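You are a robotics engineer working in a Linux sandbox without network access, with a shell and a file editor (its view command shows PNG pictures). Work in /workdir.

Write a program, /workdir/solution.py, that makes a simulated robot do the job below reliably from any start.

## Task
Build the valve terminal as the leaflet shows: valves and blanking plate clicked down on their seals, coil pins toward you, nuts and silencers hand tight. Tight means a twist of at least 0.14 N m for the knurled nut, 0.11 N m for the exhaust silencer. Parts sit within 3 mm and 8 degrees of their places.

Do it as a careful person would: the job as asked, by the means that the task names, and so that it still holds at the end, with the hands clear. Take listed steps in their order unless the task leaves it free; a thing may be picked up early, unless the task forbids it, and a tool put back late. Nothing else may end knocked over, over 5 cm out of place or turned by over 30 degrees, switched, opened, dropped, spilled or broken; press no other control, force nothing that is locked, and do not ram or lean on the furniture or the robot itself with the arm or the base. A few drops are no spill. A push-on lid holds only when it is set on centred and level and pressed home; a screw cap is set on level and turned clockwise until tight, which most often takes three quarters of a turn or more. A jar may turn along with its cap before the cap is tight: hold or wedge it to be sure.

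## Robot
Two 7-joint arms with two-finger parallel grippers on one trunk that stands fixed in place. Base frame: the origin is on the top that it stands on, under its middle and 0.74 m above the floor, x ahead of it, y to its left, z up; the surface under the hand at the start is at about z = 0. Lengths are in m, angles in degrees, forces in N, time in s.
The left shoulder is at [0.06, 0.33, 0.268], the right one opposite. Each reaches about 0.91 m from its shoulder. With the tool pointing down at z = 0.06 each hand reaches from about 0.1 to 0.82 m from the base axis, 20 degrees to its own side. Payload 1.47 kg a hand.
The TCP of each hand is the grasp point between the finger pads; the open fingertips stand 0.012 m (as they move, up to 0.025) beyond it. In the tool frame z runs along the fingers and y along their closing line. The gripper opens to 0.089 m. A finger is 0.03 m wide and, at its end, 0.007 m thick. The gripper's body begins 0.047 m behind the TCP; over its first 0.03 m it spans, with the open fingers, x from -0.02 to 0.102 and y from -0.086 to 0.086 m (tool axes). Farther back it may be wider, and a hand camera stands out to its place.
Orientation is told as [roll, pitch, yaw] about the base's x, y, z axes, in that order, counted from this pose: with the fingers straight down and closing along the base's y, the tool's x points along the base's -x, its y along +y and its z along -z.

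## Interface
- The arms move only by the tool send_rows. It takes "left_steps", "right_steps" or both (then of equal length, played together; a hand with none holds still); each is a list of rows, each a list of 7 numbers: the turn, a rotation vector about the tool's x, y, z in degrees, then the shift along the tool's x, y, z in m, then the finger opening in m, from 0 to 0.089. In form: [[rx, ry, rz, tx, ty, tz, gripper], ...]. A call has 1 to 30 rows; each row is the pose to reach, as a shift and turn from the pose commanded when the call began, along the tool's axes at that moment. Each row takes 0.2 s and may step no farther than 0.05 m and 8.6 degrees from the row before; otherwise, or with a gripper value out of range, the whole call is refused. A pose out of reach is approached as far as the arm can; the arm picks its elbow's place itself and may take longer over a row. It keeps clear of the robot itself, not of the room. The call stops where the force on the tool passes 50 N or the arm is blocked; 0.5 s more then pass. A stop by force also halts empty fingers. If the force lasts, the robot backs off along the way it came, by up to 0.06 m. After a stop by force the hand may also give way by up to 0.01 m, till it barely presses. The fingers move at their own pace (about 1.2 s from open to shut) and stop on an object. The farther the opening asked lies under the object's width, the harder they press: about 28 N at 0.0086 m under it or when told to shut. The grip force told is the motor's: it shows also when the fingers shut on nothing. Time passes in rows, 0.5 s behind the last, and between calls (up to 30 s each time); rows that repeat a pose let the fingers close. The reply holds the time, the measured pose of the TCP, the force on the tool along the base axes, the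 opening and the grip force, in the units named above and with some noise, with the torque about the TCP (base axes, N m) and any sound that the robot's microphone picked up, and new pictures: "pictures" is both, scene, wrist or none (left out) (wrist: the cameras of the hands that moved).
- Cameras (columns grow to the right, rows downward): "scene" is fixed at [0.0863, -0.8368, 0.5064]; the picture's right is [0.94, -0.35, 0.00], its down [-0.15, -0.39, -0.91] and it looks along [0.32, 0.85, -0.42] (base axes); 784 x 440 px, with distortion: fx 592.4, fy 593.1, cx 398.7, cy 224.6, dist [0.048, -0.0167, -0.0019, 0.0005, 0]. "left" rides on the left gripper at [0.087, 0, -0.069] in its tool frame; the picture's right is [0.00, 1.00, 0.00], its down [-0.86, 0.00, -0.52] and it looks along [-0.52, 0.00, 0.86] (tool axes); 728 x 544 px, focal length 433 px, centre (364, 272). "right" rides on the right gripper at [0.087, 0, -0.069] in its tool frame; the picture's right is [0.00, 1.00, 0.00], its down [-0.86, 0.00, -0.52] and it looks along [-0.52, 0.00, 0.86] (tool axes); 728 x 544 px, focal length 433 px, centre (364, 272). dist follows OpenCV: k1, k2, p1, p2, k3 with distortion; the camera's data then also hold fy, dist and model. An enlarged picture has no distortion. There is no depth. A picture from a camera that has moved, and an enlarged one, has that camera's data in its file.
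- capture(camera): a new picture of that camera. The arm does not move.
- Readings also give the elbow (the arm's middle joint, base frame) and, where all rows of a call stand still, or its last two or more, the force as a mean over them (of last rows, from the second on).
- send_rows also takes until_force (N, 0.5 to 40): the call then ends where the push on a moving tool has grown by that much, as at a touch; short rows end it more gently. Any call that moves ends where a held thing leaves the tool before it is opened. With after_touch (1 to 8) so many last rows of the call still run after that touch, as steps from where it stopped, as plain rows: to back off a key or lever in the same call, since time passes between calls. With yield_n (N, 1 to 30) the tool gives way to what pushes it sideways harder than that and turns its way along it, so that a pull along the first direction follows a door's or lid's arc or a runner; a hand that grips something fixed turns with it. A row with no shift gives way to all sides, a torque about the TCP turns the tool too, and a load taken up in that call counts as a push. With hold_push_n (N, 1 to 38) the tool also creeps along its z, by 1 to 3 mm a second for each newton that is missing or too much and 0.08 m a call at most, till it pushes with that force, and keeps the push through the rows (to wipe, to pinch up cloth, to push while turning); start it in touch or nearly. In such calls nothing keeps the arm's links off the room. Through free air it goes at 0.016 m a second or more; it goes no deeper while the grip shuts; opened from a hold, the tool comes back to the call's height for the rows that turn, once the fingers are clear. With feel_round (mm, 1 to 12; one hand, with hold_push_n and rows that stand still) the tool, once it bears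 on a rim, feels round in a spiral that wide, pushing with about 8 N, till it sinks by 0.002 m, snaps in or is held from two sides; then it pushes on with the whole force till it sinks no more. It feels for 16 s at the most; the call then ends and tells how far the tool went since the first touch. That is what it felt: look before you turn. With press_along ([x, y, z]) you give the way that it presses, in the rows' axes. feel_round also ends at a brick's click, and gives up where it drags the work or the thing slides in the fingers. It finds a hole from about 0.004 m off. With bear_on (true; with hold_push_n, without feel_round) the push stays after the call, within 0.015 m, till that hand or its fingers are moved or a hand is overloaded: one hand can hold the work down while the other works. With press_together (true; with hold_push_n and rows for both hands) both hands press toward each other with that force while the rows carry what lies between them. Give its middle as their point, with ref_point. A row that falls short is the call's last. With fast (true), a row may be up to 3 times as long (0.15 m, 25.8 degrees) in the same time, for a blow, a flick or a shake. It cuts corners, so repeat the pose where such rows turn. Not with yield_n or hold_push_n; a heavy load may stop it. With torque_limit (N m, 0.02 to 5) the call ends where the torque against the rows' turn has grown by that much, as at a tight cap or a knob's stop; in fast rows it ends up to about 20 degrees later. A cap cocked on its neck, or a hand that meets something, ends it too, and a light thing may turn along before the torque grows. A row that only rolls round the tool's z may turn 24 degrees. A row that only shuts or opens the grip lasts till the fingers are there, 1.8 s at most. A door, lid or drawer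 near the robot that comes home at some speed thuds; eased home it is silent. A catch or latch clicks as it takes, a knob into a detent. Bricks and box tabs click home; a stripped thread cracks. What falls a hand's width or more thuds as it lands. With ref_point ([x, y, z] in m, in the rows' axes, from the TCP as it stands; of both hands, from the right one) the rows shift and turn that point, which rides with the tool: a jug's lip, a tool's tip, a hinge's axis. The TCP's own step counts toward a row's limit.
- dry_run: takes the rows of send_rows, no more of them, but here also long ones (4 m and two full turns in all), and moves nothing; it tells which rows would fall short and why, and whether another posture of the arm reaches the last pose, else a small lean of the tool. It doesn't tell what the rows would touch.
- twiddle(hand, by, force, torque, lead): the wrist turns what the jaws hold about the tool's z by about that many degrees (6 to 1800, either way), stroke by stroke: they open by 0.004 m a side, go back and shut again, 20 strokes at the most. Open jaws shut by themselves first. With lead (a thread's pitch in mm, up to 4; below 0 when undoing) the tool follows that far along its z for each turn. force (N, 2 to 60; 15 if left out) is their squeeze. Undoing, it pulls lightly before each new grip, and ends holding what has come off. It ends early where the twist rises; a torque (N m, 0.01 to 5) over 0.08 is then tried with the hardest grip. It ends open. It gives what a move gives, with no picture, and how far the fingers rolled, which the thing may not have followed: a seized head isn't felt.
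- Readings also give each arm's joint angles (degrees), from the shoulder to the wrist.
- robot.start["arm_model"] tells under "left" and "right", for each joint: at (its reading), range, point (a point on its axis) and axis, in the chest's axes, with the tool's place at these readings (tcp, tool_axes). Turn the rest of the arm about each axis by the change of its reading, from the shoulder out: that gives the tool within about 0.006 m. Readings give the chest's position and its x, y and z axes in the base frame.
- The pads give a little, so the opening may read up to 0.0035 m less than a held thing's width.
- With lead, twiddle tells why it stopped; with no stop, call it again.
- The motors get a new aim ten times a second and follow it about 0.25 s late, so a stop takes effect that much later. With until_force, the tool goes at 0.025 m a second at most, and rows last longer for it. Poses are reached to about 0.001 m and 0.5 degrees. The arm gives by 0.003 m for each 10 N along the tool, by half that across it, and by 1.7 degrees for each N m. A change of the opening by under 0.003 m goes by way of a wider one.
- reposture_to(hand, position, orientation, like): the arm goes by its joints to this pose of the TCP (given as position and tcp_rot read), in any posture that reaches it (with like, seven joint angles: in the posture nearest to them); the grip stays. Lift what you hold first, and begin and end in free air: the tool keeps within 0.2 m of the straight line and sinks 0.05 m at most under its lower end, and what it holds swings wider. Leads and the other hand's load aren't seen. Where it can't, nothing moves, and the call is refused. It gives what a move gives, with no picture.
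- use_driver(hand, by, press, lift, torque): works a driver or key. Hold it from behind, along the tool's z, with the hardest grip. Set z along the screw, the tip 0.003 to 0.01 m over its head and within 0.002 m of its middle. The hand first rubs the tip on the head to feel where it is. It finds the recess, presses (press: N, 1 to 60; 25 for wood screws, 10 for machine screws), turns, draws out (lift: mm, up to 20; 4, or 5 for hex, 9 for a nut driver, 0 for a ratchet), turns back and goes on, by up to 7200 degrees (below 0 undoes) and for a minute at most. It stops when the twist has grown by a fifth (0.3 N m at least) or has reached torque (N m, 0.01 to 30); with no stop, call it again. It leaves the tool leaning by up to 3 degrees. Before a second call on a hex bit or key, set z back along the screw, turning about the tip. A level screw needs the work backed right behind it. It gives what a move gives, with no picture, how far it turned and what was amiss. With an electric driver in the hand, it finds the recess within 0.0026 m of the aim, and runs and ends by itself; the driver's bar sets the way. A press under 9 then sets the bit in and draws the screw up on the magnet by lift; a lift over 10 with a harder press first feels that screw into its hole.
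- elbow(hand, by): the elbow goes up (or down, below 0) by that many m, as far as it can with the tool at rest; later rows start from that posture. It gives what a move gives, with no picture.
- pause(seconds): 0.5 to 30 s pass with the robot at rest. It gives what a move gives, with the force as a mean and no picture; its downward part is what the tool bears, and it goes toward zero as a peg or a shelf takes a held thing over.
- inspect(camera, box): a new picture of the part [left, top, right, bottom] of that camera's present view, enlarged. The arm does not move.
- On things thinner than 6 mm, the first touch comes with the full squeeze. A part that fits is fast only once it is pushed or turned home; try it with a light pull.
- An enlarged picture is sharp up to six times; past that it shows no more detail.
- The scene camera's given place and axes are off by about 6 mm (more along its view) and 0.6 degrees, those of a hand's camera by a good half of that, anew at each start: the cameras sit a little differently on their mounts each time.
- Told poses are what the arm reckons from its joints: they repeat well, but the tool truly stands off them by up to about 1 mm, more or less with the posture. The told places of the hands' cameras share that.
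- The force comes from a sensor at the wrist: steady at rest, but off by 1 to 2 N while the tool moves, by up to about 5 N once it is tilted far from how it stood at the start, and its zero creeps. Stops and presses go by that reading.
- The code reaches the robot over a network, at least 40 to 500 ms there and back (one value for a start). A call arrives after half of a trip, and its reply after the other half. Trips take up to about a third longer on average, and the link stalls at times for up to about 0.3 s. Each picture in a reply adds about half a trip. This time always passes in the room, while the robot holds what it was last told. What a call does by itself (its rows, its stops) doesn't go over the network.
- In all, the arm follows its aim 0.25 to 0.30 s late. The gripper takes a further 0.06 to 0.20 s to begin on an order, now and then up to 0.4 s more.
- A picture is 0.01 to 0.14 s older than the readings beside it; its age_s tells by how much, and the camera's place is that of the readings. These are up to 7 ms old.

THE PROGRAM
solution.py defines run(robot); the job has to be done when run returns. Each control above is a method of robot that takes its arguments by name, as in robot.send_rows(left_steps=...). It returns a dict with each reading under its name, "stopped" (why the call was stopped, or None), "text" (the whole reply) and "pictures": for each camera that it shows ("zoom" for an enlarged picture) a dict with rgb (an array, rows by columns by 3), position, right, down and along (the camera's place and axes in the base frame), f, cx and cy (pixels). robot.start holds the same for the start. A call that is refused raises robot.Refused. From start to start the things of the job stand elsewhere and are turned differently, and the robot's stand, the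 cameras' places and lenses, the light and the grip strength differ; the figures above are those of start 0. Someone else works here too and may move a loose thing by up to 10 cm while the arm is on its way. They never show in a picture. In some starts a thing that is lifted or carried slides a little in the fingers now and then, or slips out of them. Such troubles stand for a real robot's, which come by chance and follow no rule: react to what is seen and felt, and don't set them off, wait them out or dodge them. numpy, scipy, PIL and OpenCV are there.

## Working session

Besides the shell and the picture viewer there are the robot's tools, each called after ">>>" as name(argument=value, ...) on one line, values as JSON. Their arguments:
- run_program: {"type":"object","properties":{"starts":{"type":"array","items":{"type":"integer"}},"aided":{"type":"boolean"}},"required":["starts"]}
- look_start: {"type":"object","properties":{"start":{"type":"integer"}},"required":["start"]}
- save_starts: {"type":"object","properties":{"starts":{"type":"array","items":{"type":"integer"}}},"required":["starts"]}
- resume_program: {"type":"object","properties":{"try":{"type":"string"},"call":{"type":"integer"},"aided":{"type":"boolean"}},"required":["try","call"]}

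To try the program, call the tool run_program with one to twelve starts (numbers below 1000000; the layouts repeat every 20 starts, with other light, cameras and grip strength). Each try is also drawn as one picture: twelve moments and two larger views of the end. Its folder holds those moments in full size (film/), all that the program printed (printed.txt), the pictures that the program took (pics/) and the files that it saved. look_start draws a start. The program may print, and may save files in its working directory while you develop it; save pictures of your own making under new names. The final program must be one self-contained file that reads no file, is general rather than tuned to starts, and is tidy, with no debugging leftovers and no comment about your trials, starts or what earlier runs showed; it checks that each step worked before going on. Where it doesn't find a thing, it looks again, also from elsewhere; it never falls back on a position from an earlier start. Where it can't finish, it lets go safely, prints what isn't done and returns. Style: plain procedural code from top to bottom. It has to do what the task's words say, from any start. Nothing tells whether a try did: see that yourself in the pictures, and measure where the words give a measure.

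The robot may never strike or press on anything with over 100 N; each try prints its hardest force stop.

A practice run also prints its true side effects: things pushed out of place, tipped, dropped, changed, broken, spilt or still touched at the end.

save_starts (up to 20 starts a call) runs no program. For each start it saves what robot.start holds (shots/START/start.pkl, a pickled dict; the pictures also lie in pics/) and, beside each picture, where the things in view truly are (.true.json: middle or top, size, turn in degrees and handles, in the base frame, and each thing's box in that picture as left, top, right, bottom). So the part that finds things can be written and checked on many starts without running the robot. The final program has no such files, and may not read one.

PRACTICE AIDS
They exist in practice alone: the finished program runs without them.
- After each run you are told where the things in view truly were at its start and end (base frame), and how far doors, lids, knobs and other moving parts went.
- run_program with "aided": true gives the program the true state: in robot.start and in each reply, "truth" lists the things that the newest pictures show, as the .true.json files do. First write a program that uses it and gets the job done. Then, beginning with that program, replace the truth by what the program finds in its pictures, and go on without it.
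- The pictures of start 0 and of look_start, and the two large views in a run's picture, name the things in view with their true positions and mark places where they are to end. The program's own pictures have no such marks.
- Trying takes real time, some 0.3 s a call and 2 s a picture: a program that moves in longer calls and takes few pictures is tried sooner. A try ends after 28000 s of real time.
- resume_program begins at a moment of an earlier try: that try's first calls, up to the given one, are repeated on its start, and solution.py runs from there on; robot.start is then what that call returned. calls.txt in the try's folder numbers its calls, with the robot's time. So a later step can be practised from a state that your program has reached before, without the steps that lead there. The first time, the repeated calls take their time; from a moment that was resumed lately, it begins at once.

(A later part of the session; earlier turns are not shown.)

```bash
cd /workdir; ls; wc -l src/*.py; cat src/h_job.py
```

```text
my
pics
runs
shots
solution.py
src
start0
  138 src/a_geom.py
  127 src/b_models.py
  188 src/c_fit.py
  247 src/d_scene.py
  215 src/e_move.py
  241 src/f_stock.py
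  189 src/g_plan.py
  372 src/h_job.py
 1717 total
# ---------------------------------------------------------------- handling one part

SQUEEZE = {"seal": 6.0}
# How far above its seat a part first meets the pins, the stem or the port.
ENTRY = {"seal": 12, "blank": 8, "valve": 8, "coil": 36, "nut": 9, "silencer": 11}
# The torque to tighten to (N m) and the length of the thread.
THREADS = {"nut": (0.2, 7.5), "silencer": (0.18, 5.0)}
LEAD, SNUG = 1.25, 0.07


def holding(cell, hand, width):
    return cell["reading"][hand + "_gripper_force"] > 4 and max(1, width - 5) < opening(cell, hand) < width + 3


def heard(cell, sound):
    return any(row.startswith("heard") and sound in row for row in cell["reading"]["text"].splitlines())


def measure_held(cell, part, view, sliding):
    """Find how the part sits in the fingers. Tells whether the picture bears that out."""
    tool, kind, fingers = view["fingers"][1], part["kind"], [view["fingers"]]
    views = [dict(view, open=np.ones_like(view["open"]))]
    guesses = [(*sweep(views, SHAPES[kind], tool @ part["held"], lattice(1.5, 0.5, tool[:3, :2].T), 0.6, fingers),
                [3, 1, 0.1, 0.2, 0.3])]
    for tilt in (0, -6, 6, -12, 12) if sliding else ():
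        pose = moved(tool @ part["held"], tool @ shift(z=15), [0, 0, 0, 0, tilt, 0])
        score, pose = sweep(views, SHAPES[kind], pose, lattice(12, 1, tool[:3, 0:3:2].T), 0.6, fingers)
        guesses.append((0.9 * score, pose, [5, 1, 5, 0.5, 10]))
    _, pose, freedom = max(guesses, key=first)
    pose, share = refine(views, SHAPES[kind], pose, np.array(freedom + [2 * (SYMMETRY[kind] > 1)]), (1.5, 1, 0.6), fingers, tool)
    note("held", share, likeness(views, kind, pose, fingers), "change", (inverse(tool) @ pose)[:3, 3] - part["held"][:3, 3], rotation_vector(inverse(tool) @ pose @ inverse(part["held"])), [g[0] for g in guesses])  #dbg
    part["held"] = inverse(tool) @ pose
    return share > 0.45 and likeness(views, kind, pose, fingers) > 0.6


def back_away(cell, hand, width):
    """Open the fingers a little and draw the hand back from what it held."""
    set_grip(cell, hand, width + 7)
    glide(cell, hand, cell["aim"][hand] @ shift(z=-20), 8)
    glide(cell, hand, cell["aim"][hand] @ shift(z=-45))


def comes_free(cell, hand):
    """Raise what the hand grips a little, with no more than a light pull. Tells whether it came along."""
    return glide(cell, hand, shift(z=12) @ cell["aim"][hand], 1.3, until_force=9)


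def approach(cell, part, plan):
    """Go to the part and look at it once more. Gives the pose to grip it in, or None if it isn't as planned."""
    hand, planned = plan["hand"], part["pose"]
    cell["grip"][hand] = min(WIDE, plan["width"] + PLAY)
    arrived = travel(cell, hand, stand_off(planned @ plan["grasp"], cell["grip"][hand]))
    view = look(cell, hand)
    take_stock(cell, [view], part)
    seen = any(other is part for other in cell["parts"])
    note("close look", arrived, seen, (part["pose"] - planned)[:3, 3], angle_between(planned, part["pose"]), truth_gap(cell, part["kind"], part["pose"]))  #dbg
    take = part["pose"] @ plan["grasp"]
    if not (arrived and seen) or apart(planned, part["pose"]) > 6 or angle_between(planned, part["pose"]) > 8:
        return None
    if clearance(obstacles(cell, part), take, gripper_boxes(cell["grip"][hand])) < -2:
        return None
    return shift(*(cell["aim"][hand] - view["fingers"][1])[:3, 3]) @ take


def started(part, plan):
    """Whether the part already stands on its pins, stem or port."""
    return plan["direct"] and in_line(part["kind"], part["pose"], plan["goal"], ENTRY[part["kind"]] + 1)


def pick_up(cell, part, plan, take):
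    """Grip the part and, unless it is started on its seat, lift it. Tells whether the hand holds it."""
    hand, above = plan["hand"], cell["aim"][plan["hand"]]
    if not glide(cell, hand, take, 5, until_force=7) and not plan["rough"]:
        if np.linalg.norm((cell["aim"][hand] - take)[:3, 3]) > 3:
            glide(cell, hand, above)
            return False
    set_grip(cell, hand, 0 if plan["rough"] else plan["width"] - SQUEEZE.get(part["kind"], 10.0))
    part["held"] = inverse(plan["grasp"])
    if plan["rough"]:
        plan["width"] = opening(cell, hand) + 1
    elif holding(cell, hand, plan["width"]):
        view = look(cell, hand)
        part["held"][2, 3] = (inverse(view["fingers"][1]) @ part["pose"])[2, 3]
        measure_held(cell, part, view, False)
    if holding(cell, hand, plan["width"]):
        if started(part, plan) or comes_free(cell, hand) and glide(cell, hand, above, 15):
            return True
    note("no hold", opening(cell, hand))  #dbg
    back_away(cell, hand, max(plan["width"], opening(cell, hand)))
    return False


def as_seen(cell, view, seat, others):
    """Where this view shows the seat, going by the edges of the manifold and the mounted parts near it."""
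    things = [(SHAPES["manifold"], cell["manifold"])]
    things += [(SHAPES[part["kind"]], part["pose"]) for part in cell["parts"] if part["mounted"]]
    edges = np.vstack([np.c_[apply(pose, shape["edges"][:, :3]),
                             (shape["edges"][:, 3:12].reshape(-1, 3) @ pose[:3, :3].T).reshape(-1, 9),
                             shape["edges"][:, 12]] for shape, pose in things])
    near = np.linalg.norm(edges[:, :2] - seat[:2, 3], axis=1) < (24 if seat[2, 3] > 50 else 65)
    marks = {"edges": edges[near], "corners": seat[None, :3, 3],
             "planes": [planes @ inverse(pose) for shape, pose in things for planes in shape["planes"]]}
    _, error = sweep([view], marks, np.eye(4), lattice(3, 0.5), 0.6, others)
    error, share = refine([view], marks, error, np.array([3, 3, 0.3, 0, 0, 0]), (1.2, 0.8, 0.6), others)
    note("marks", share, error[:3, 3])  #dbg
    return error @ seat if share > 0.4 else seat


def aim(cell, part, plan):
    """Bring the held part right above its goal, by what the camera shows of both. Gives the goal as seen, or None."""
    hand, kind, goal = plan["hand"], part["kind"], plan["goal"]
    moved_on = travel(cell, hand, shift(z=ENTRY[kind] + 22) @ goal @ inverse(part["held"]), part)
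    for attempt in range(5):
        if not (moved_on and holding(cell, hand, plan["width"])):
            return None
        view = look(cell, hand)
        well_held = measure_held(cell, part, view, True) and (kind != "nut" or abs(part["held"][0, 3]) < 3)
        if plan["direct"] and not well_held:
            return None
        now = view["fingers"][1] @ part["held"]
        if plan["direct"] and attempt < 2:
            goal = as_seen(cell, view, plan["goal"], [view["fingers"], (SHAPES[kind], now)])
        note("off", (now - goal)[:3, 3], rotation_vector(now @ inverse(goal)))  #dbg
        over = shift(z=ENTRY[kind] + 6) @ goal
        straight = angle_between(now, over) < (1.5 if attempt else 0.7)
        if attempt == 4 or straight and attempt and apart(now, over) < (0.5 if plan["direct"] else 3):
            break
        gain = 0.6 if attempt and apart(now, over) < 1.5 else 1.0
        change = shift(*gain * (over - now)[:3, 3]) if straight else over @ inverse(now)
        moved_on = glide(cell, hand, change @ cell["aim"][hand], 5)
    return goal


def height_above(cell, hand, part, goal):
    return (tool_pose(cell, hand) @ part["held"] - goal)[2, 3]


def lower(cell, hand, part, goal, force, beyond):
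    """Lower the part toward the goal, and so far beyond it, until it bears."""
    glide(cell, hand, shift(z=-height_above(cell, hand, part, goal) - beyond) @ cell["aim"][hand], 1.5, until_force=force)
    note("lowered", (tool_pose(cell, hand) @ part["held"] - goal)[:3, 3], cell["reading"][hand + "_contact_force"])  #dbg


def feel_in(cell, hand, force):
    send(cell, hand, [cell["aim"][hand]] * 3, hold_push_n=force, feel_round=3)
    cell["aim"][hand] = tool_pose(cell, hand)


def slide_on(cell, part, plan, goal):
    """Thread a seal onto its pins or a coil onto its stem. Tells whether it went on."""
    hand, release = plan["hand"], shift(z=plan["short"]) @ goal
    lower(cell, hand, part, release, 5, 2)
    if height_above(cell, hand, part, release) > 2.5 and holding(cell, hand, plan["width"]):
        feel_in(cell, hand, 8)
        note("felt", (tool_pose(cell, hand) @ part["held"] - goal)[:3, 3])  #dbg
        glide(cell, hand, shift(z=max(0, -1 - height_above(cell, hand, part, release))) @ cell["aim"][hand], 3)
    return height_above(cell, hand, part, release) < 2.5


def click_down(cell, part, plan, goal):
    """Press a valve or the blanking plate onto its seal. Tells whether it latched."""
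    hand = plan["hand"]
    lower(cell, hand, part, goal, 10, 5)
    for force in (15, 25):
        if not heard(cell, "snap") and holding(cell, hand, plan["width"]):
            feel_in(cell, hand, force)
            note("felt", (tool_pose(cell, hand) @ part["held"] - goal)[:3, 3])  #dbg
    return heard(cell, "snap") or height_above(cell, hand, part, goal) < 1.5 and not comes_free(cell, hand)


def upside_down(cell, part, plan):
    """Change the plan for a nut that slides down its stem without taking the thread: it is to be turned over."""
    for _, end in goals(obstacles(cell, part), part, plan, plan["goal"], free_spots(cell, plan["hand"], part)):
        if not end["direct"]:
            plan.update(end, rest=end["rest"] @ OVER["nut"])
            note("UPSIDE DOWN", plan["goal"])  #dbg
            return


def start_thread(cell, part, plan, goal):
    """Set a nut or silencer on its thread and turn it under a light push. Tells whether the thread took."""
    hand, width, (_, length) = plan["hand"], plan["width"], THREADS[part["kind"]]
    lower(cell, hand, part, goal, 3.5, 0)
    if height_above(cell, hand, part, goal) > length + 2.5 and holding(cell, hand, width):
        feel_in(cell, hand, 4)
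        note("felt", (tool_pose(cell, hand) @ part["held"] - goal)[:3, 3])  #dbg
    if height_above(cell, hand, part, goal) > length + 3 or not holding(cell, hand, width):
        return False
    axis = cell["aim"][hand] @ shift(*part["held"][:2, 3])
    sweep_left = 150 + SIDE[hand] * cell["reading"][hand + "_joint angles"][6]
    send(cell, hand, [moved(cell["aim"][hand], axis, [0, 0, 0, 0, 0, angle]) for angle in np.arange(8, sweep_left, 8)][:27],
         hold_push_n=3, torque_limit=SNUG)
    cell["aim"][hand][2, 3] = tool_pose(cell, hand)[2, 3]
    height = height_above(cell, hand, part, goal)
    note("first", height, cell["reading"][hand + "_contact_force"])  #dbg
    if part["kind"] == "nut" and height < 3 and comes_free(cell, hand):
        upside_down(cell, part, plan)
        return False
    return height < length + 1.5 and holding(cell, hand, width)


def turn_back(cell, hand, pose, width):
    """Let go and turn to this pose, with the fingers barely open so that they pass the neighbours."""
    cell["grip"][hand] = width + 5
    send(cell, hand, [cell["aim"][hand]] + line(hand, cell["aim"][hand], pose, 10, 20), fast=True)


def screw_tight(cell, part, plan, goal):
    """Run a nut or silencer down in half turns, then tighten it. Tells whether it came tight."""
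    hand, width, (torque, _) = plan["hand"], plan["width"], THREADS[part["kind"]]
    if not start_thread(cell, part, plan, goal):
        return False
    height = goal[2, 3] + {"nut": 4, "silencer": 33}[part["kind"]] + tip_reach(width)
    axis = shift(*apply(cell["aim"][hand], (part["held"][0, 3], 0, 0))[:2], height)
    stroke = [axis @ turn(z=bearing(hand, axis) + 270 - angle) @ DOWN @ shift(z=LEAD * angle / 360)
              for angle in range(0, 181, 20)]
    # The fingers open wide after the tightening, so it has to end with them across the row of valves.
    across = min((axis @ turn(z=heading(cell["manifold"]) + angle) @ DOWN for angle in (-55, 125)),
                 key=lambda pose: abs(wrist_roll(hand, pose) - 40))
    torques = [share * torque for share in (1, 1, 1, 0.87, 0.87, 0.77)]
    for _ in range(24):
        turn_back(cell, hand, stroke[0], width)
        set_grip(cell, hand, width - 4)
        if not (torques and holding(cell, hand, width)):
            break
        if not send(cell, hand, stroke, fast=True, torque_limit=SNUG):
            turn_back(cell, hand, across, width)
            command(cell, "twiddle", hand=hand, by=30, torque=torques.pop(0))
            cell["aim"][hand], cell["grip"][hand] = tool_pose(cell, hand), opening(cell, hand)
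            note("twiddle", _, extra(cell["reading"]), opening(cell, hand), across @ DOWN, tool_pose(cell, hand) @ DOWN)  #dbg
            if "rose to the torque" in cell["reading"]["text"]:
                return True
    return False


FASTEN = {"seal": slide_on, "coil": slide_on, "valve": click_down, "blank": click_down,
          "nut": screw_tight, "silencer": screw_tight}


def sits(cell, view, part, seat):
    """Whether the view shows the part on its seat."""
    kind, others = part["kind"], nearby(known_things(cell, part), seat[:3, 3])
    seat = as_seen(cell, view, seat, [(SHAPES[kind], seat)])
    _, pose = sweep([view], SHAPES[kind], seat, lattice(2, 0.5), 0.6, others)
    pose, share = refine([view], SHAPES[kind], pose, np.array([3, 3, 0.5, 2, 2, 5 * (SYMMETRY[kind] > 1)]), (1.5, 1, 0.7), others)
    note("sits", share, likeness([view], kind, pose, others), (pose - seat)[:3, 3], rotation_vector(pose @ inverse(seat)), truth_near(cell, kind, middle_of(kind, seat)))  #dbg
    return (share > 0.35 and apart(pose, seat) < 2.2 and angle_between(pose, seat) < 6
            and likeness([view], kind, pose, others) > 0.6)


def set_aside(cell, part, plan):
    """Put what the hand holds down on a free spot, just as it is held."""
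    hand, width, cloud, now = plan["hand"], plan["width"], obstacles(cell, part), cell["aim"][plan["hand"]]
    low = shift(*-now[:2, 3], -lowest(now, gripper_boxes(width))) @ now
    leave = min((spot @ turn(z=angle) @ low for spot in free_spots(cell, hand, part) for angle in range(0, 360, 30)),
                key=lambda pose: strain(hand, pose) + crowding(cloud, [pose, pose @ shift(z=-65)], width, WIDE)
                + apart(pose, now) / 100 + angle_between(pose, now) / 90)
    if travel(cell, hand, shift(z=60) @ leave, part) or holding(cell, hand, width):
        glide(cell, hand, shift(z=(leave - cell["aim"][hand])[2, 3]) @ cell["aim"][hand], 3, until_force=4)
    note("set aside", cell["aim"][hand] @ DOWN)  #dbg


def put_down(cell, part, plan, goal):
    lower(cell, plan["hand"], part, goal, 4, 3)
    return True


def deliver(cell, part, plan):
    """Carry the held part to its goal and leave it there. Tells whether it is where the plan wanted it."""
    hand, width, placed = plan["hand"], plan["width"], False
    for attempt in range(0 if plan["rough"] else 3):
        place = FASTEN[part["kind"]] if plan["direct"] else put_down
        goal = plan["goal"] if started(part, plan) and not attempt else aim(cell, part, plan)
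        placed = goal is not None and place(cell, part, plan, goal)
        if placed or not holding(cell, hand, width):
            break
        if not comes_free(cell, hand):
            set_grip(cell, hand, width + 7)
            break
    if not placed and holding(cell, hand, opening(cell, hand)):
        set_aside(cell, part, plan)
    back_away(cell, hand, max(width, opening(cell, hand) - 4))
    if placed and plan["direct"] and not sits(cell, look(cell, hand), part, plan["rest"]):
        return any(sits(cell, view, part, plan["rest"]) for view in look_round(cell, plan["rest"][:3, 3], 180))
    return placed


def next_move(cell, parts, seat, failed):
    """The first of these parts that can be taken, and the plan for it."""
    for hand in SIDE:
        if twisted(cell, hand):
            park(cell, hand)
    for part in parts:
        plan = choose_plan(cell, part, seat, failed)
        if plan:
            return part, plan
    return None, None


def install(cell, kind, colour, seat):
    """Fetch a part of this sort and mount it on the seat. Tells whether that worked."""
    failed = []
    for _ in range(20):
        for entry in itertools.islice(cell["missing"], 4):
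            search(cell, *entry)
        cell["missing"].clear()
        if not loose_parts(cell, kind, colour):
            search_everywhere(cell, kind, colour)
        parts = sorted(loose_parts(cell, kind, colour), key=lambda part: apart(part["pose"], seat))
        if parts and kind in SLIDES and in_line(kind, parts[0]["pose"], seat, 2.5):
            parts[0].update(pose=seat, mounted=True)
            return True
        part, plan = next_move(cell, parts, seat, failed)
        if plan is None:
            return False
        take = approach(cell, part, plan)
        held = take is not None and pick_up(cell, part, plan, take)
        if not held:
            failed.append(part["pose"] @ plan["grasp"])
        if held and deliver(cell, part, plan):
            part.update(pose=plan["rest"], mounted=plan["direct"])
            if part["mounted"]:
                return True
        elif take is not None:
            forget(cell, part, cell["aim"][plan["hand"]][:3, 3])
    return False


# ---------------------------------------------------------------- the job

STATIONS = {"yellow": 2, "green": 1, "red": -1, "blue": -2}


def steps():
    """The leaflet's steps in order: the part, its colour and its seat on the manifold."""
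    valves = [(colour, PITCH * station) for colour, station in STATIONS.items()]
    return ([("seal", "orange", shift(0, PITCH * station, DECK)) for station in range(2, -3, -1)]
            + [("blank", "grey", shift(0, 0, 34.4))]
            + [("valve", colour, shift(0, y, 34.4)) for colour, y in valves]
            + [("coil", "black", shift(9, y, 64.4)) for _, y in valves]
            + [("nut", "grey", shift(9, y, 91.3)) for _, y in valves]
            + [("silencer", "brown", shift(0, y, 19.3)) for y in (122, -122)])


def out_of_place(cell):
    """The mounted parts that a last look round doesn't show on their seats. The seals are covered by now."""
    views = [view for y in (-70, 70) for view in look_round(cell, apply(cell["manifold"], (0, y, 0)), 190)]
    return [(part["kind"], part["colour"], part["pose"]) for part in cell["parts"]
            if part["kind"] != "seal" and not any(sits(cell, view, part, part["pose"]) for view in views)]


def run(robot):
    cell = {"robot": robot, "reading": robot.start, "parts": [], "fixed": [(SHAPES["robot"], np.eye(4))],
            "clutter": np.zeros((0, 3)), "backdrop": {}, "before": None, "missing": [],
            "mount": dict.fromkeys(SIDE, np.eye(4)), "tint": dict.fromkeys(SIDE), "grip": dict.fromkeys(SIDE, WIDE)}
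    cell["aim"] = {hand: tool_pose(cell, hand) for hand in SIDE}
    left = steps()
    left, resumed = resume(cell, left)  #dbg
    if resumed or survey(cell):  #dbg if survey(cell):
        while left:
            kind, colour, seat = left[0]
            checkpoint(cell, left)  #dbg
            if colour not in HUES and not any(part["mounted"] for part in cell["parts"] if part["kind"] == kind):
                picture_terminal(cell)
            if not install(cell, kind, colour, cell["manifold"] @ seat):
                break
            left.pop(0)
        note("LAST LOOK")  #dbg
        left = left or out_of_place(cell)
    for hand in SIDE:
        park(cell, hand)
    print("Not done: " + ", ".join(f"{colour} {kind}" for kind, colour, _ in left) if left else "The terminal is built.")
```

```bash
cd /workdir; cat src/a_geom.py src/b_models.py src/c_fit.py
```

```text
"""Builds the valve terminal: seals, valves and blanking plate, coils, nuts, silencers.

Lengths are in millimetres and angles in degrees; poses are 4 x 4 matrices in the base frame.
Each part has its origin under the middle of its foot, its z upward and its front toward its -x.
"""
import functools
import heapq
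import itertools

import cv2
import numpy as np
from scipy.optimize import least_squares
from scipy.spatial import ConvexHull, cKDTree
from scipy.spatial.transform import Rotation


# ---------------------------------------------------------------- poses

def shift(x=0.0, y=0.0, z=0.0):
    pose = np.eye(4)
    pose[:3, 3] = x, y, z
    return pose


def turn(x=0.0, y=0.0, z=0.0):
    pose = np.eye(4)
    pose[:3, :3] = cv2.Rodrigues(np.radians([x, y, z]))[0]
    return pose


def inverse(pose):
    back = np.eye(4)
    back[:3, :3] = pose[:3, :3].T
    back[:3, 3] = -pose[:3, :3].T @ pose[:3, 3]
    return back


def apply(pose, points):
    return np.asarray(points, float) @ pose[:3, :3].T + pose[:3, 3]


def rotation_vector(pose):
    return Rotation.from_matrix(pose[:3, :3]).as_rotvec(degrees=True)


def heading(pose):
    return np.degrees(np.arctan2(-pose[0, 1], pose[1, 1]))


def lean(pose):
    return np.degrees(np.arccos(np.clip(pose[2, 2], -1, 1)))


def wrap(angle, period=360.0):
    return (angle + period / 2) % period - period / 2


def unit(vectors):
    return vectors / (np.linalg.norm(vectors, axis=-1, keepdims=True) + 1e-12)


def angle_between(a, b):
    return np.degrees(np.arccos(np.clip((np.trace(a[:3, :3].T @ b[:3, :3]) - 1) / 2, -1, 1)))


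def first(pair):
    return pair[0]


def apart(a, b):
    """Distance between two poses as seen from above."""
    return np.linalg.norm(a[:2, 3] - b[:2, 3])


# ---------------------------------------------------------------- shapes

def slab(x0, x1, y0, y1, z0, z1, cut=0.0):
    """Corners of a box whose upright edges are cut off."""
    outline = {(x, y) for x in (x0, x1) for y in (y0 + cut, y1 - cut)}
    outline |= {(x, y) for x in (x0 + cut, x1 - cut) for y in (y0, y1)}
    return np.array([(x, y, z) for x, y in sorted(outline) for z in (z0, z1)], float)


def circle(radius, z, x=0.0, y=0.0, sides=32):
    angles = np.arange(sides) * 2 * np.pi / sides
    return np.c_[x + radius * np.cos(angles), y + radius * np.sin(angles), np.full(sides, float(z))]


def lathe(profile, x=0.0, y=0.0):
    return np.vstack([circle(radius, z, x, y) for radius, z in profile])


def planes_of(corners):
    return np.unique(np.round(ConvexHull(corners).equations, 5) + 0.0, axis=0)


def skin_of(corners):
    """Points all over a convex solid, the closer the smaller it is."""
    spacing = 2.5 + np.ptp(corners, axis=0).mean() / 25
    points = [corners]
    for a, b, c in corners[ConvexHull(corners).simplices]:
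        steps = np.linspace(0, 1, int(max(np.linalg.norm([b - a, c - a, c - b], axis=1)) / spacing) + 2)
        s, t = (grid.reshape(-1, 1) for grid in np.meshgrid(steps, steps))
        points.append((a + s * (b - a) + t * (c - a))[(s + t)[:, 0] < 1.001])
    points = np.vstack(points)
    return points[np.unique(np.round(points / spacing), axis=0, return_index=True)[1]]


def make_shape(solids, rings=(), plain=(), spacing=1.5):
    """Edge points of convex solids and of rings (radius, z, x, y, side) on their level faces.

    Plain solids take up room and hide edges, but their own edges aren't looked for.
    """
    rows = []
    for corners in solids:
        hull = ConvexHull(corners)
        for i, k in itertools.product(range(len(hull.simplices)), range(3)):
            j = hull.neighbors[i, k]
            one, other = hull.equations[i, :3], hull.equations[j, :3]
            if j > i and one @ other < 0.9999:
                a, b = corners[np.delete(hull.simplices[i], k)]
                count = max(1, round(np.linalg.norm(b - a) / spacing))
                for t in (np.arange(count) + 0.5) / count:
                    rows.append([*(a + t * (b - a)), *unit(b - a), *one, *other, one @ other < 0.6])
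    for radius, z, x, y, side in rings:
        for p in circle(radius, z, x, y, max(16, round(radius * 6))):
            rows.append([*p, (y - p[1]) / radius, (p[0] - x) / radius, 0, 0, 0, side, 0, 0, side, 1])
    bodies = list(solids) + list(plain)
    return {"edges": np.array(rows, float), "solids": bodies, "corners": np.vstack(bodies),
            "planes": [planes_of(corners) for corners in bodies], "skin": np.vstack([skin_of(c) for c in bodies])}


def gap_to(shape, pose, points):
    """How far the points are outside the shape at least; below zero inside."""
    local = apply(inverse(pose), points)
    return np.min([(local @ planes[:, :3].T + planes[:, 3]).max(-1) for planes in shape["planes"]], axis=0)


PITCH = 36.0
DECK = 30.0
RACK = 10.3
PORTS = [(3.4, x, k * PITCH) for k in range(-2, 3) for x in (-6, 6)] + [(6.9, 0, y) for y in (-122, 122)]
PINS = [(x, k * PITCH) for k in range(-2, 3) for x in (-17, 17)]
PIN_HOLES = [(3, 0, x, 0, -1) for x in (-17, 17)]

SHAPES = {
    "seal": make_shape(
        [slab(-24, 24, -15, 15, 0, 4.3, 2)],
        [(radius, z, x, 0, side) for radius, x in ((3, -17), (3.4, -6), (3.4, 6), (3, 17))
         for z, side in ((4.3, 1), (0, -1))]),
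    "blank": make_shape(
        [slab(-24.8, 24.8, -14.6, 14.6, 0.2, 9.6, 0.9), slab(-24.5, 24.5, -14.55, 14.55, 9.6, 17.6, 0.9)], PIN_HOLES),
    "valve": make_shape(
        [slab(-25, 25, -15, 15, 0, 10, 0.6), slab(-24.9, 24.9, -14.9, 14.9, 10, 29.7, 0.6),
         np.vstack([slab(-24.7, -6.7, -14.5, 14.5, 29.7, 32), slab(-24.7, -8.7, -14.5, 14.5, 34, 34)]),
         lathe([(5, 29.7), (5, 56), (4, 57)], 9), lathe([(4, 57), (4, 64.5), (3, 66)], 9)],
        [(2.9, 34.7, -17, 0, 1)]),
    "coil": make_shape(
        [slab(-14.9, 14.9, -13.9, 13.9, 0, 26.2, 2.4), slab(-21, -14.9, -9, 9, 7.5, 23)],
        [(8.5, 26.7, 0, 0, 1), (5.4, 26.7, 0, 0, 1), (5.4, 0, 0, 0, -1)],
        plain=[slab(-26, -21, -5.5, 5.5, 12, 18)]),
    "nut": make_shape(
        [lathe([(9.3, 0.3), (9.3, 10), (8.4, 11)])],
        [(radius, z, 0, 0, side) for radius in (8.5, 4.4) for z, side in ((11, 1), (0, -1))]),
    "silencer": make_shape(
        [lathe([(9.45, 18), (9.45, 49.5), (7.9, 52)]), lathe([(10.15, 11), (10.15, 18.5)]),
         lathe([(4.3, 0), (5.6, 2.3), (5.6, 11)])]),
    "manifold": make_shape(
        [slab(-28, 28, -140, 140, 0, DECK)], [(radius, DECK, x, y, 1) for radius, x, y in PORTS],
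        plain=[lathe([(2.6, DECK), (2.6, 39), (1, 42)], x, y)[::4] for x, y in PINS]
        + [slab(-41, -28, y - 8, y + 8, 4, 20) for y in (-72, -36, 0, 36, 72, 122)]
        + [slab(-22, 22, -162, 162, 0, 7)], spacing=6),
    "rack": make_shape([], plain=[slab(-16, 16, -148, 148, 0, RACK)]),
    "leaflet": make_shape([], plain=[np.vstack([slab(-2, 230, -214, 214, 0, 3), slab(165, 230, -214, 214, 3, 265)])]),
    "room": make_shape([], plain=[slab(355, 560, -700, 700, 0, 450), slab(155, 355, -700, -490, 0, 265),
                                  slab(76, 160, -640, -422, 0, 16), slab(90, 145, -640, -452, 16, 130)]),
    "robot": make_shape([], plain=[
        lathe([(50, 0), (50, 85)]), slab(-60, 72, -24, 24, 85, 123), np.vstack([circle(26, 120, -20), circle(26, 600, -160)]),
        *(lathe([(radius, 0), (radius, top)], 60, y) for radius, top in ((63, 12), (50, 330)) for y in (-330, 330))]),
}


# Points inside each part that show its colour from any side.
CORES = {kind: np.array(points, float) for kind, points in {
    "seal": list(itertools.product((-20, -11, 0, 11, 20), (-11, -6, 6, 11), (2.2,))),
    "blank": list(itertools.product((-20, -10, 0, 10, 20), (-10, 0, 10), (12, 17))),
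    "valve": list(itertools.product((-20, -10, 0, 10, 20), (-10, 0, 10), (15, 25))),
    "coil": list(itertools.product((-10, 0, 10), (-10, 0, 10), (4, 13, 22))),
    "nut": circle(6.6, 10.5, sides=12),
    "silencer": list(itertools.product((-5, 5), (-5, 5), (20, 27, 33, 39, 46))),
}.items()}
# Patches that tell a part's sides apart: a shade, whether the patch has it, and points just under its surface.
PATCHES = {
    "blank": [("pit", shade, np.vstack([circle(1.5, z, x, sides=8) for x in (-17, 17)]))
              for shade, z in ((True, 0.3), (False, 17.3))],
    "valve": [("grey", True, lathe([(3.7, 60), (3.7, 63), (2, 65.7)], 9))],
    "coil": [("dark", False, circle(7, 25.9)), ("dark", True, circle(7, 0.3)),
             ("grey", True, np.array([(x, y, z) for x in (-20.7, -19.5, -18) for y in (-8.7, -7, -2, 2, 7, 8.7)
                                      for z in (7.8, 10, 15, 20.5, 22.7)])),
             ("dark", True, np.array(list(itertools.product((-7, 0, 7), (-13.6, 13.6), (7, 13, 19)))))],
}
BLOB_SIZE = {"seal": 11, "blank": 11, "valve": 11, "coil": 10, "nut": 6, "silencer": 7}
SYMMETRY = {"seal": 180, "blank": 180, "valve": 360, "coil": 360, "nut": 1, "silencer": 1}
# The move that turns over a part that looks the same either way up.
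OVER = {"seal": shift(z=4.3) @ turn(x=180), "nut": shift(z=11) @ turn(x=180)}
# The ways in which each part can lie, as turns from upright.
LYING = {"seal": [], "nut": [(0, 90)], "silencer": [(0, 91)], "blank": [(90, 0), (0, 90), (180, 0)],
         "coil": [(90, 0), (-90, 0), (0, 90), (0, -90), (0, -50), (180, 0)],
         "valve": [(90, 0), (-90, 0), (0, 90), (0, -90), (0, -134), (108, 0), (-108, 0)]}
ASKEW = [(angle * x, angle * y) for angle, ways in ((12, 3), (35, 8), (60, 8), (85, 12), (110, 12), (140, 8), (168, 3))
         for x, y, _ in circle(1, 0, sides=ways)]


def resting(kind, tilt=(0, 0), z=0.0):
    pose = turn(*tilt)
    return shift(z=z - apply(pose, SHAPES[kind]["edges"][:, :3])[:, 2].min()) @ pose


def all_rests(kind):
    return [resting(kind, tilt) for tilt in [(0, 0)] + LYING[kind]] + [shift(z=RACK)]


def core_of(kind, pose):
    return apply(pose @ OVER[kind] if kind in OVER and lean(pose) > 120 else pose, CORES[kind])


def middle_of(kind, pose):
    return core_of(kind, pose).mean(0)


def twin(kind, pose, like):
    """Of the poses that the part's symmetry makes the same, the one that is turned least from another."""
    flips = [np.eye(4)] + ([OVER[kind]] if kind in OVER else [])
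    return min((pose @ flip @ turn(z=angle) for flip in flips for angle in range(0, 360, SYMMETRY[kind])),
               key=lambda other: angle_between(other, like))


def in_line(kind, pose, seat, height):
    """Whether a part in this pose lines up with the seat, at most so high above it."""
    pose = twin(kind, pose, seat)
    return apart(pose, seat) < 2.2 and angle_between(pose, seat) < 5.5 and -3 < (pose - seat)[2, 3] < height


def tip_reach(width):
    """How far the fingertips stand beyond the TCP: the fingers swing on arcs."""
    return np.sqrt(54.7 ** 2 - (width / 2 - 9) ** 2) - 29.5


def gripper_boxes(width):
    """The hand as boxes in the tool frame: rows of x, y and z ranges. The fingers come first."""
    tip, pad = tip_reach(width), width / 2
    finger = [(15, pad, pad + 7, tip - 55, tip), (12, pad, pad + 12.5, tip - 55, tip - 11),
              (15, pad, pad + 17, tip - 65, tip - 39), (8, pad, pad + 32, tip - 70, tip - 50),
              (6, pad, pad + 49, tip - 90, tip - 62)]
    boxes = [[(-x, x), sorted((side * y0, side * y1)), (z0, z1)] for x, y0, y1, z0, z1 in finger for side in (-1, 1)]
    return np.array(boxes + [
        [(-26, 26), (-52, 52), (-80, -44)], [(-40, 40), (-54, 54), (-150, -80)], [(-62, 0), (-22, 22), (-127, -83)],
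        [(62, 112), (-24, 24), (-105, -60)], [(0, 90), (-10, 10), (-134, -85)],
        [(-48, 48), (-48, 48), (-220, -150)], [(-55, 55), (-55, 55), (-320, -220)]], float)


def finger_shape(width):
    solids = [slab(*box.ravel()) for box in gripper_boxes(width)[:8]]
    return {"solids": solids, "planes": [planes_of(corners) for corners in solids]}

# ---------------------------------------------------------------- pictures and edges

def project(view, points):
    local = apply(inverse(view["pose"]), points)
    return local[..., :2] / np.maximum(local[..., 2:], 1.0) * view["f"] + view["centre"]


def on_level(view, pixels, z):
    """Where the rays through these pixels meet the level plane at height z."""
    flat = (np.asarray(pixels, float) - view["centre"]) / view["f"]
    rays = np.concatenate([flat, np.ones_like(flat[..., :1])], -1) @ view["pose"][:3, :3].T
    eye = view["pose"][:3, 3]
    return eye + rays * (z - eye[2]) / np.minimum(rays[..., 2:], -0.05)


def pixels_per_mm(view, point):
    return view["f"] / max(20.0, apply(inverse(view["pose"]), point)[2])


def in_picture(view, pixels, margin=3):
    rows, columns = view["rgb"].shape[:2]
    return ((pixels > margin) & (pixels < [columns - 1 - margin, rows - 1 - margin])).all(-1)


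def in_sight(view, pixels):
    """Which pixels are in the picture and not behind the fingers."""
    keep = in_picture(view, pixels)
    keep[keep] = view["open"][tuple(np.round(pixels[keep]).astype(int).T[::-1])]
    return keep


def sample(image, pixels):
    return cv2.remap(image, pixels.astype(np.float32), None, cv2.INTER_LINEAR, borderMode=cv2.BORDER_REPLICATE)


@functools.lru_cache(maxsize=10)
def gradients(picture, shape, blur):
    """Column and row gradients of the log brightness and of two colour ratios, from a picture's bytes."""
    red, green, blue = cv2.split(np.log(np.frombuffer(picture, np.uint8).reshape(shape) + np.float32(20)))
    mix = cv2.merge([(red + green + blue) / 3, 2.5 * (green - (red + blue) / 2), 0.7 * (red - blue)])
    mix = cv2.GaussianBlur(mix, (0, 0), blur)
    return [cv2.Sobel(mix, cv2.CV_32F, dx, 1 - dx, scale=blur * 2.5 / 8) for dx in (1, 0)]


def edge_strength(view, blur, pixels, normals):
    """How big a step the picture has across these normals, less the step along the edge."""
    blur = max(1.0, round(blur * 2) / 2)
    by_column, by_row = (sample(g, pixels) for g in gradients(view["bytes"], view["rgb"].shape, blur))
    nx, ny = normals[..., :1].astype(np.float32), normals[..., 1:].astype(np.float32)
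    across = np.linalg.norm(by_column * nx + by_row * ny, axis=-1)
    along = np.linalg.norm(by_column * ny - by_row * nx, axis=-1)
    return np.maximum(across - 1.2 * along, 0)


def hidden(points, eye, bodies):
    """Which points are inside or behind one of the convex bodies, given by their planes."""
    rays = unit(eye - points)
    covered = np.zeros(len(points), bool)
    for planes in bodies:
        height = points @ planes[:, :3].T + planes[:, 3] - 0.02
        rate = rays @ planes[:, :3].T + 1e-9
        enter = np.where(rate < 0, -height / rate, 0.5).max(1)
        leave = np.where(rate > 0, -height / rate, 1e4).min(1)
        covered |= leave > np.maximum(enter, 0.5) + 0.5
    return covered


def outline_mask(view, things, margin):
    """The pixels that these things cover, widened by a margin in mm."""
    mask = np.zeros(view["open"].shape, np.uint8)
    for shape, pose in things:
        for corners in shape["solids"]:
            points = apply(pose, corners)
            if apply(inverse(view["pose"]), points)[:, 2].min() > 10:
                hull = cv2.convexHull(np.round(project(view, points)).astype(np.int32))
                cv2.fillConvexPoly(mask, hull, 1)
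                cv2.polylines(mask, [hull], True, 1, max(1, round(2 * margin * pixels_per_mm(view, points.mean(0)))))
    return mask > 0


def visible_edges(view, shape, pose, others=()):
    """The shape's edge points and their tangents, in its own frame, that this view can see."""
    edges = shape["edges"]
    eye = view["pose"][:3, 3]
    local_eye = apply(inverse(pose), eye)
    rays = unit(local_eye - edges[:, :3])
    one, other = (edges[:, 6:9] * rays).sum(1), (edges[:, 9:12] * rays).sum(1)
    edges = edges[((one > 0) != (other > 0)) | ((np.minimum(one, other) > 0.12) & (edges[:, 12] > 0))]
    edges = edges[~hidden(edges[:, :3] + 0.1 * (edges[:, 6:9] + edges[:, 9:12]), local_eye, shape["planes"])]
    points = apply(pose, edges[:, :3])
    keep = in_sight(view, project(view, points))
    for other_shape, other_pose in others:
        back = inverse(other_pose)
        keep[keep] = ~hidden(apply(back, points[keep]), apply(back, eye), other_shape["planes"])
    return edges[keep, :3], edges[keep, 3:6]


def project_edges(view, points, tangents):
    pixels = project(view, points)
    along = unit(project(view, points + 0.1 * tangents) - pixels)
    return pixels, np.stack([along[..., 1], -along[..., 0]], -1)


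def match_edges(view, points, tangents, reach):
    """For each edge point the picture's edge within reach (mm): its place, normal and weight."""
    scale = pixels_per_mm(view, points.mean(0))
    pixels, normals = project_edges(view, points, tangents)
    span = max(2.5, reach * scale)
    steps = np.linspace(-span, span, 31)
    line = pixels[:, None] + steps[:, None] * normals[:, None]
    strength = edge_strength(view, scale * 0.2, line, normals[:, None])
    before, middle, after = strength[:, :-2], strength[:, 1:-1], strength[:, 2:]
    merit = (middle >= before) * (middle > after) * middle / (middle + 0.12)
    best = (merit * np.exp(-(steps[1:-1] / span) ** 2)).argmax(1)
    pick = np.arange(len(points)), best
    bend = before[pick] - 2 * middle[pick] + after[pick]
    fine = np.clip(0.5 * (before[pick] - after[pick]) / np.minimum(bend, -1e-6), -0.5, 0.5)
    offset = steps[best + 1] + fine * (steps[1] - steps[0])
    return pixels + offset[:, None] * normals, normals / scale, merit[pick] * (middle[pick] > 0.03)


def moved(pose, pivot, change):
    """The pose after a shift and a turn, told in the pivot's frame."""
    return pivot @ shift(*change[:3]) @ turn(*change[3:]) @ inverse(pivot) @ pose


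def refine(views, shape, pose, freedom, reaches=(2.5, 1.5, 0.8), others=(), axes=None):
    """Pull the shape onto the edges in the views. Gives the pose and the share of edges that fit.

    freedom tells how far it may be off: three shifts and three turns, along the axes given.
    """
    pivot = np.eye(4) if axes is None else axes.copy()
    pivot[:3, 3] = apply(pose, shape["corners"].mean(0))
    change, share = np.zeros(6), 0.0
    for reach in reaches:
        now = moved(pose, pivot, change * freedom)
        matches = []
        for view in views:
            points, tangents = visible_edges(view, shape, now, others)
            if len(points) >= 15:
                found = match_edges(view, apply(now, points), tangents @ now[:3, :3].T, reach)
                matches.append((view, points, *found))
        if not matches:
            return pose, 0.0
        weights = np.concatenate([match[4] for match in matches])
        grain = np.concatenate([np.linalg.norm(match[3], axis=1) for match in matches])

        def gaps(trial):
            at = moved(pose, pivot, trial * freedom)
            return np.concatenate([((project(view, apply(at, points)) - places) * normals).sum(1)
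                                   for view, points, places, normals, _ in matches])

        for _ in range(3):
            gap = gaps(change)
            slopes = np.stack([(gaps(change + 0.01 * step) - gap) / 0.01 for step in np.eye(6)], 1)
            trust = 3 * weights / (1 + (gap / np.maximum(0.3 * reach, 0.5 * grain)) ** 2)
            change -= np.linalg.solve(slopes.T * trust @ slopes + np.eye(6), slopes.T * trust @ gap + change)
        share = np.mean((weights > 0) & (np.abs(gaps(change)) < np.maximum(0.6, grain)))
    return moved(pose, pivot, change * freedom), share


def sweep(views, shape, pose, offsets, blur, others=()):
    """The best of these shifts of the pose, with its score, on edges blurred by so many mm."""
    scores, count = np.zeros(len(offsets)), 10
    for view in views:
        points, tangents = visible_edges(view, shape, pose, others)
        if len(points) >= 15:
            thin = slice(None, None, len(points) // 150 + 1)
            points, tangents = apply(pose, points[thin]), tangents[thin] @ pose[:3, :3].T
            strength = edge_strength(view, blur * pixels_per_mm(view, pose[:3, 3]),
                                     *project_edges(view, points + offsets[:, None], tangents))
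            scores += (strength / (strength + 0.12)).sum(1)
            count += len(points)
    return scores.max() / count, shift(*offsets[scores.argmax()]) @ pose


def lattice(reach, step, axes=((1, 0, 0), (0, 1, 0))):
    steps = np.arange(-reach, reach + step / 2, step)
    return np.array(list(itertools.product(steps, steps))) @ np.array(axes, float)


def from_above(view, image, z, corner, size, step):
    """The image laid out on the level plane at height z: rows run along x, columns along y."""
    xs, ys = np.meshgrid(*(corner[i] + np.arange(0, size[i], step) for i in (0, 1)), indexing="ij")
    pixels = project(view, np.stack([xs, ys, np.full_like(xs, z)], -1))
    return cv2.remap(image, pixels.astype(np.float32), None, cv2.INTER_LINEAR)
```

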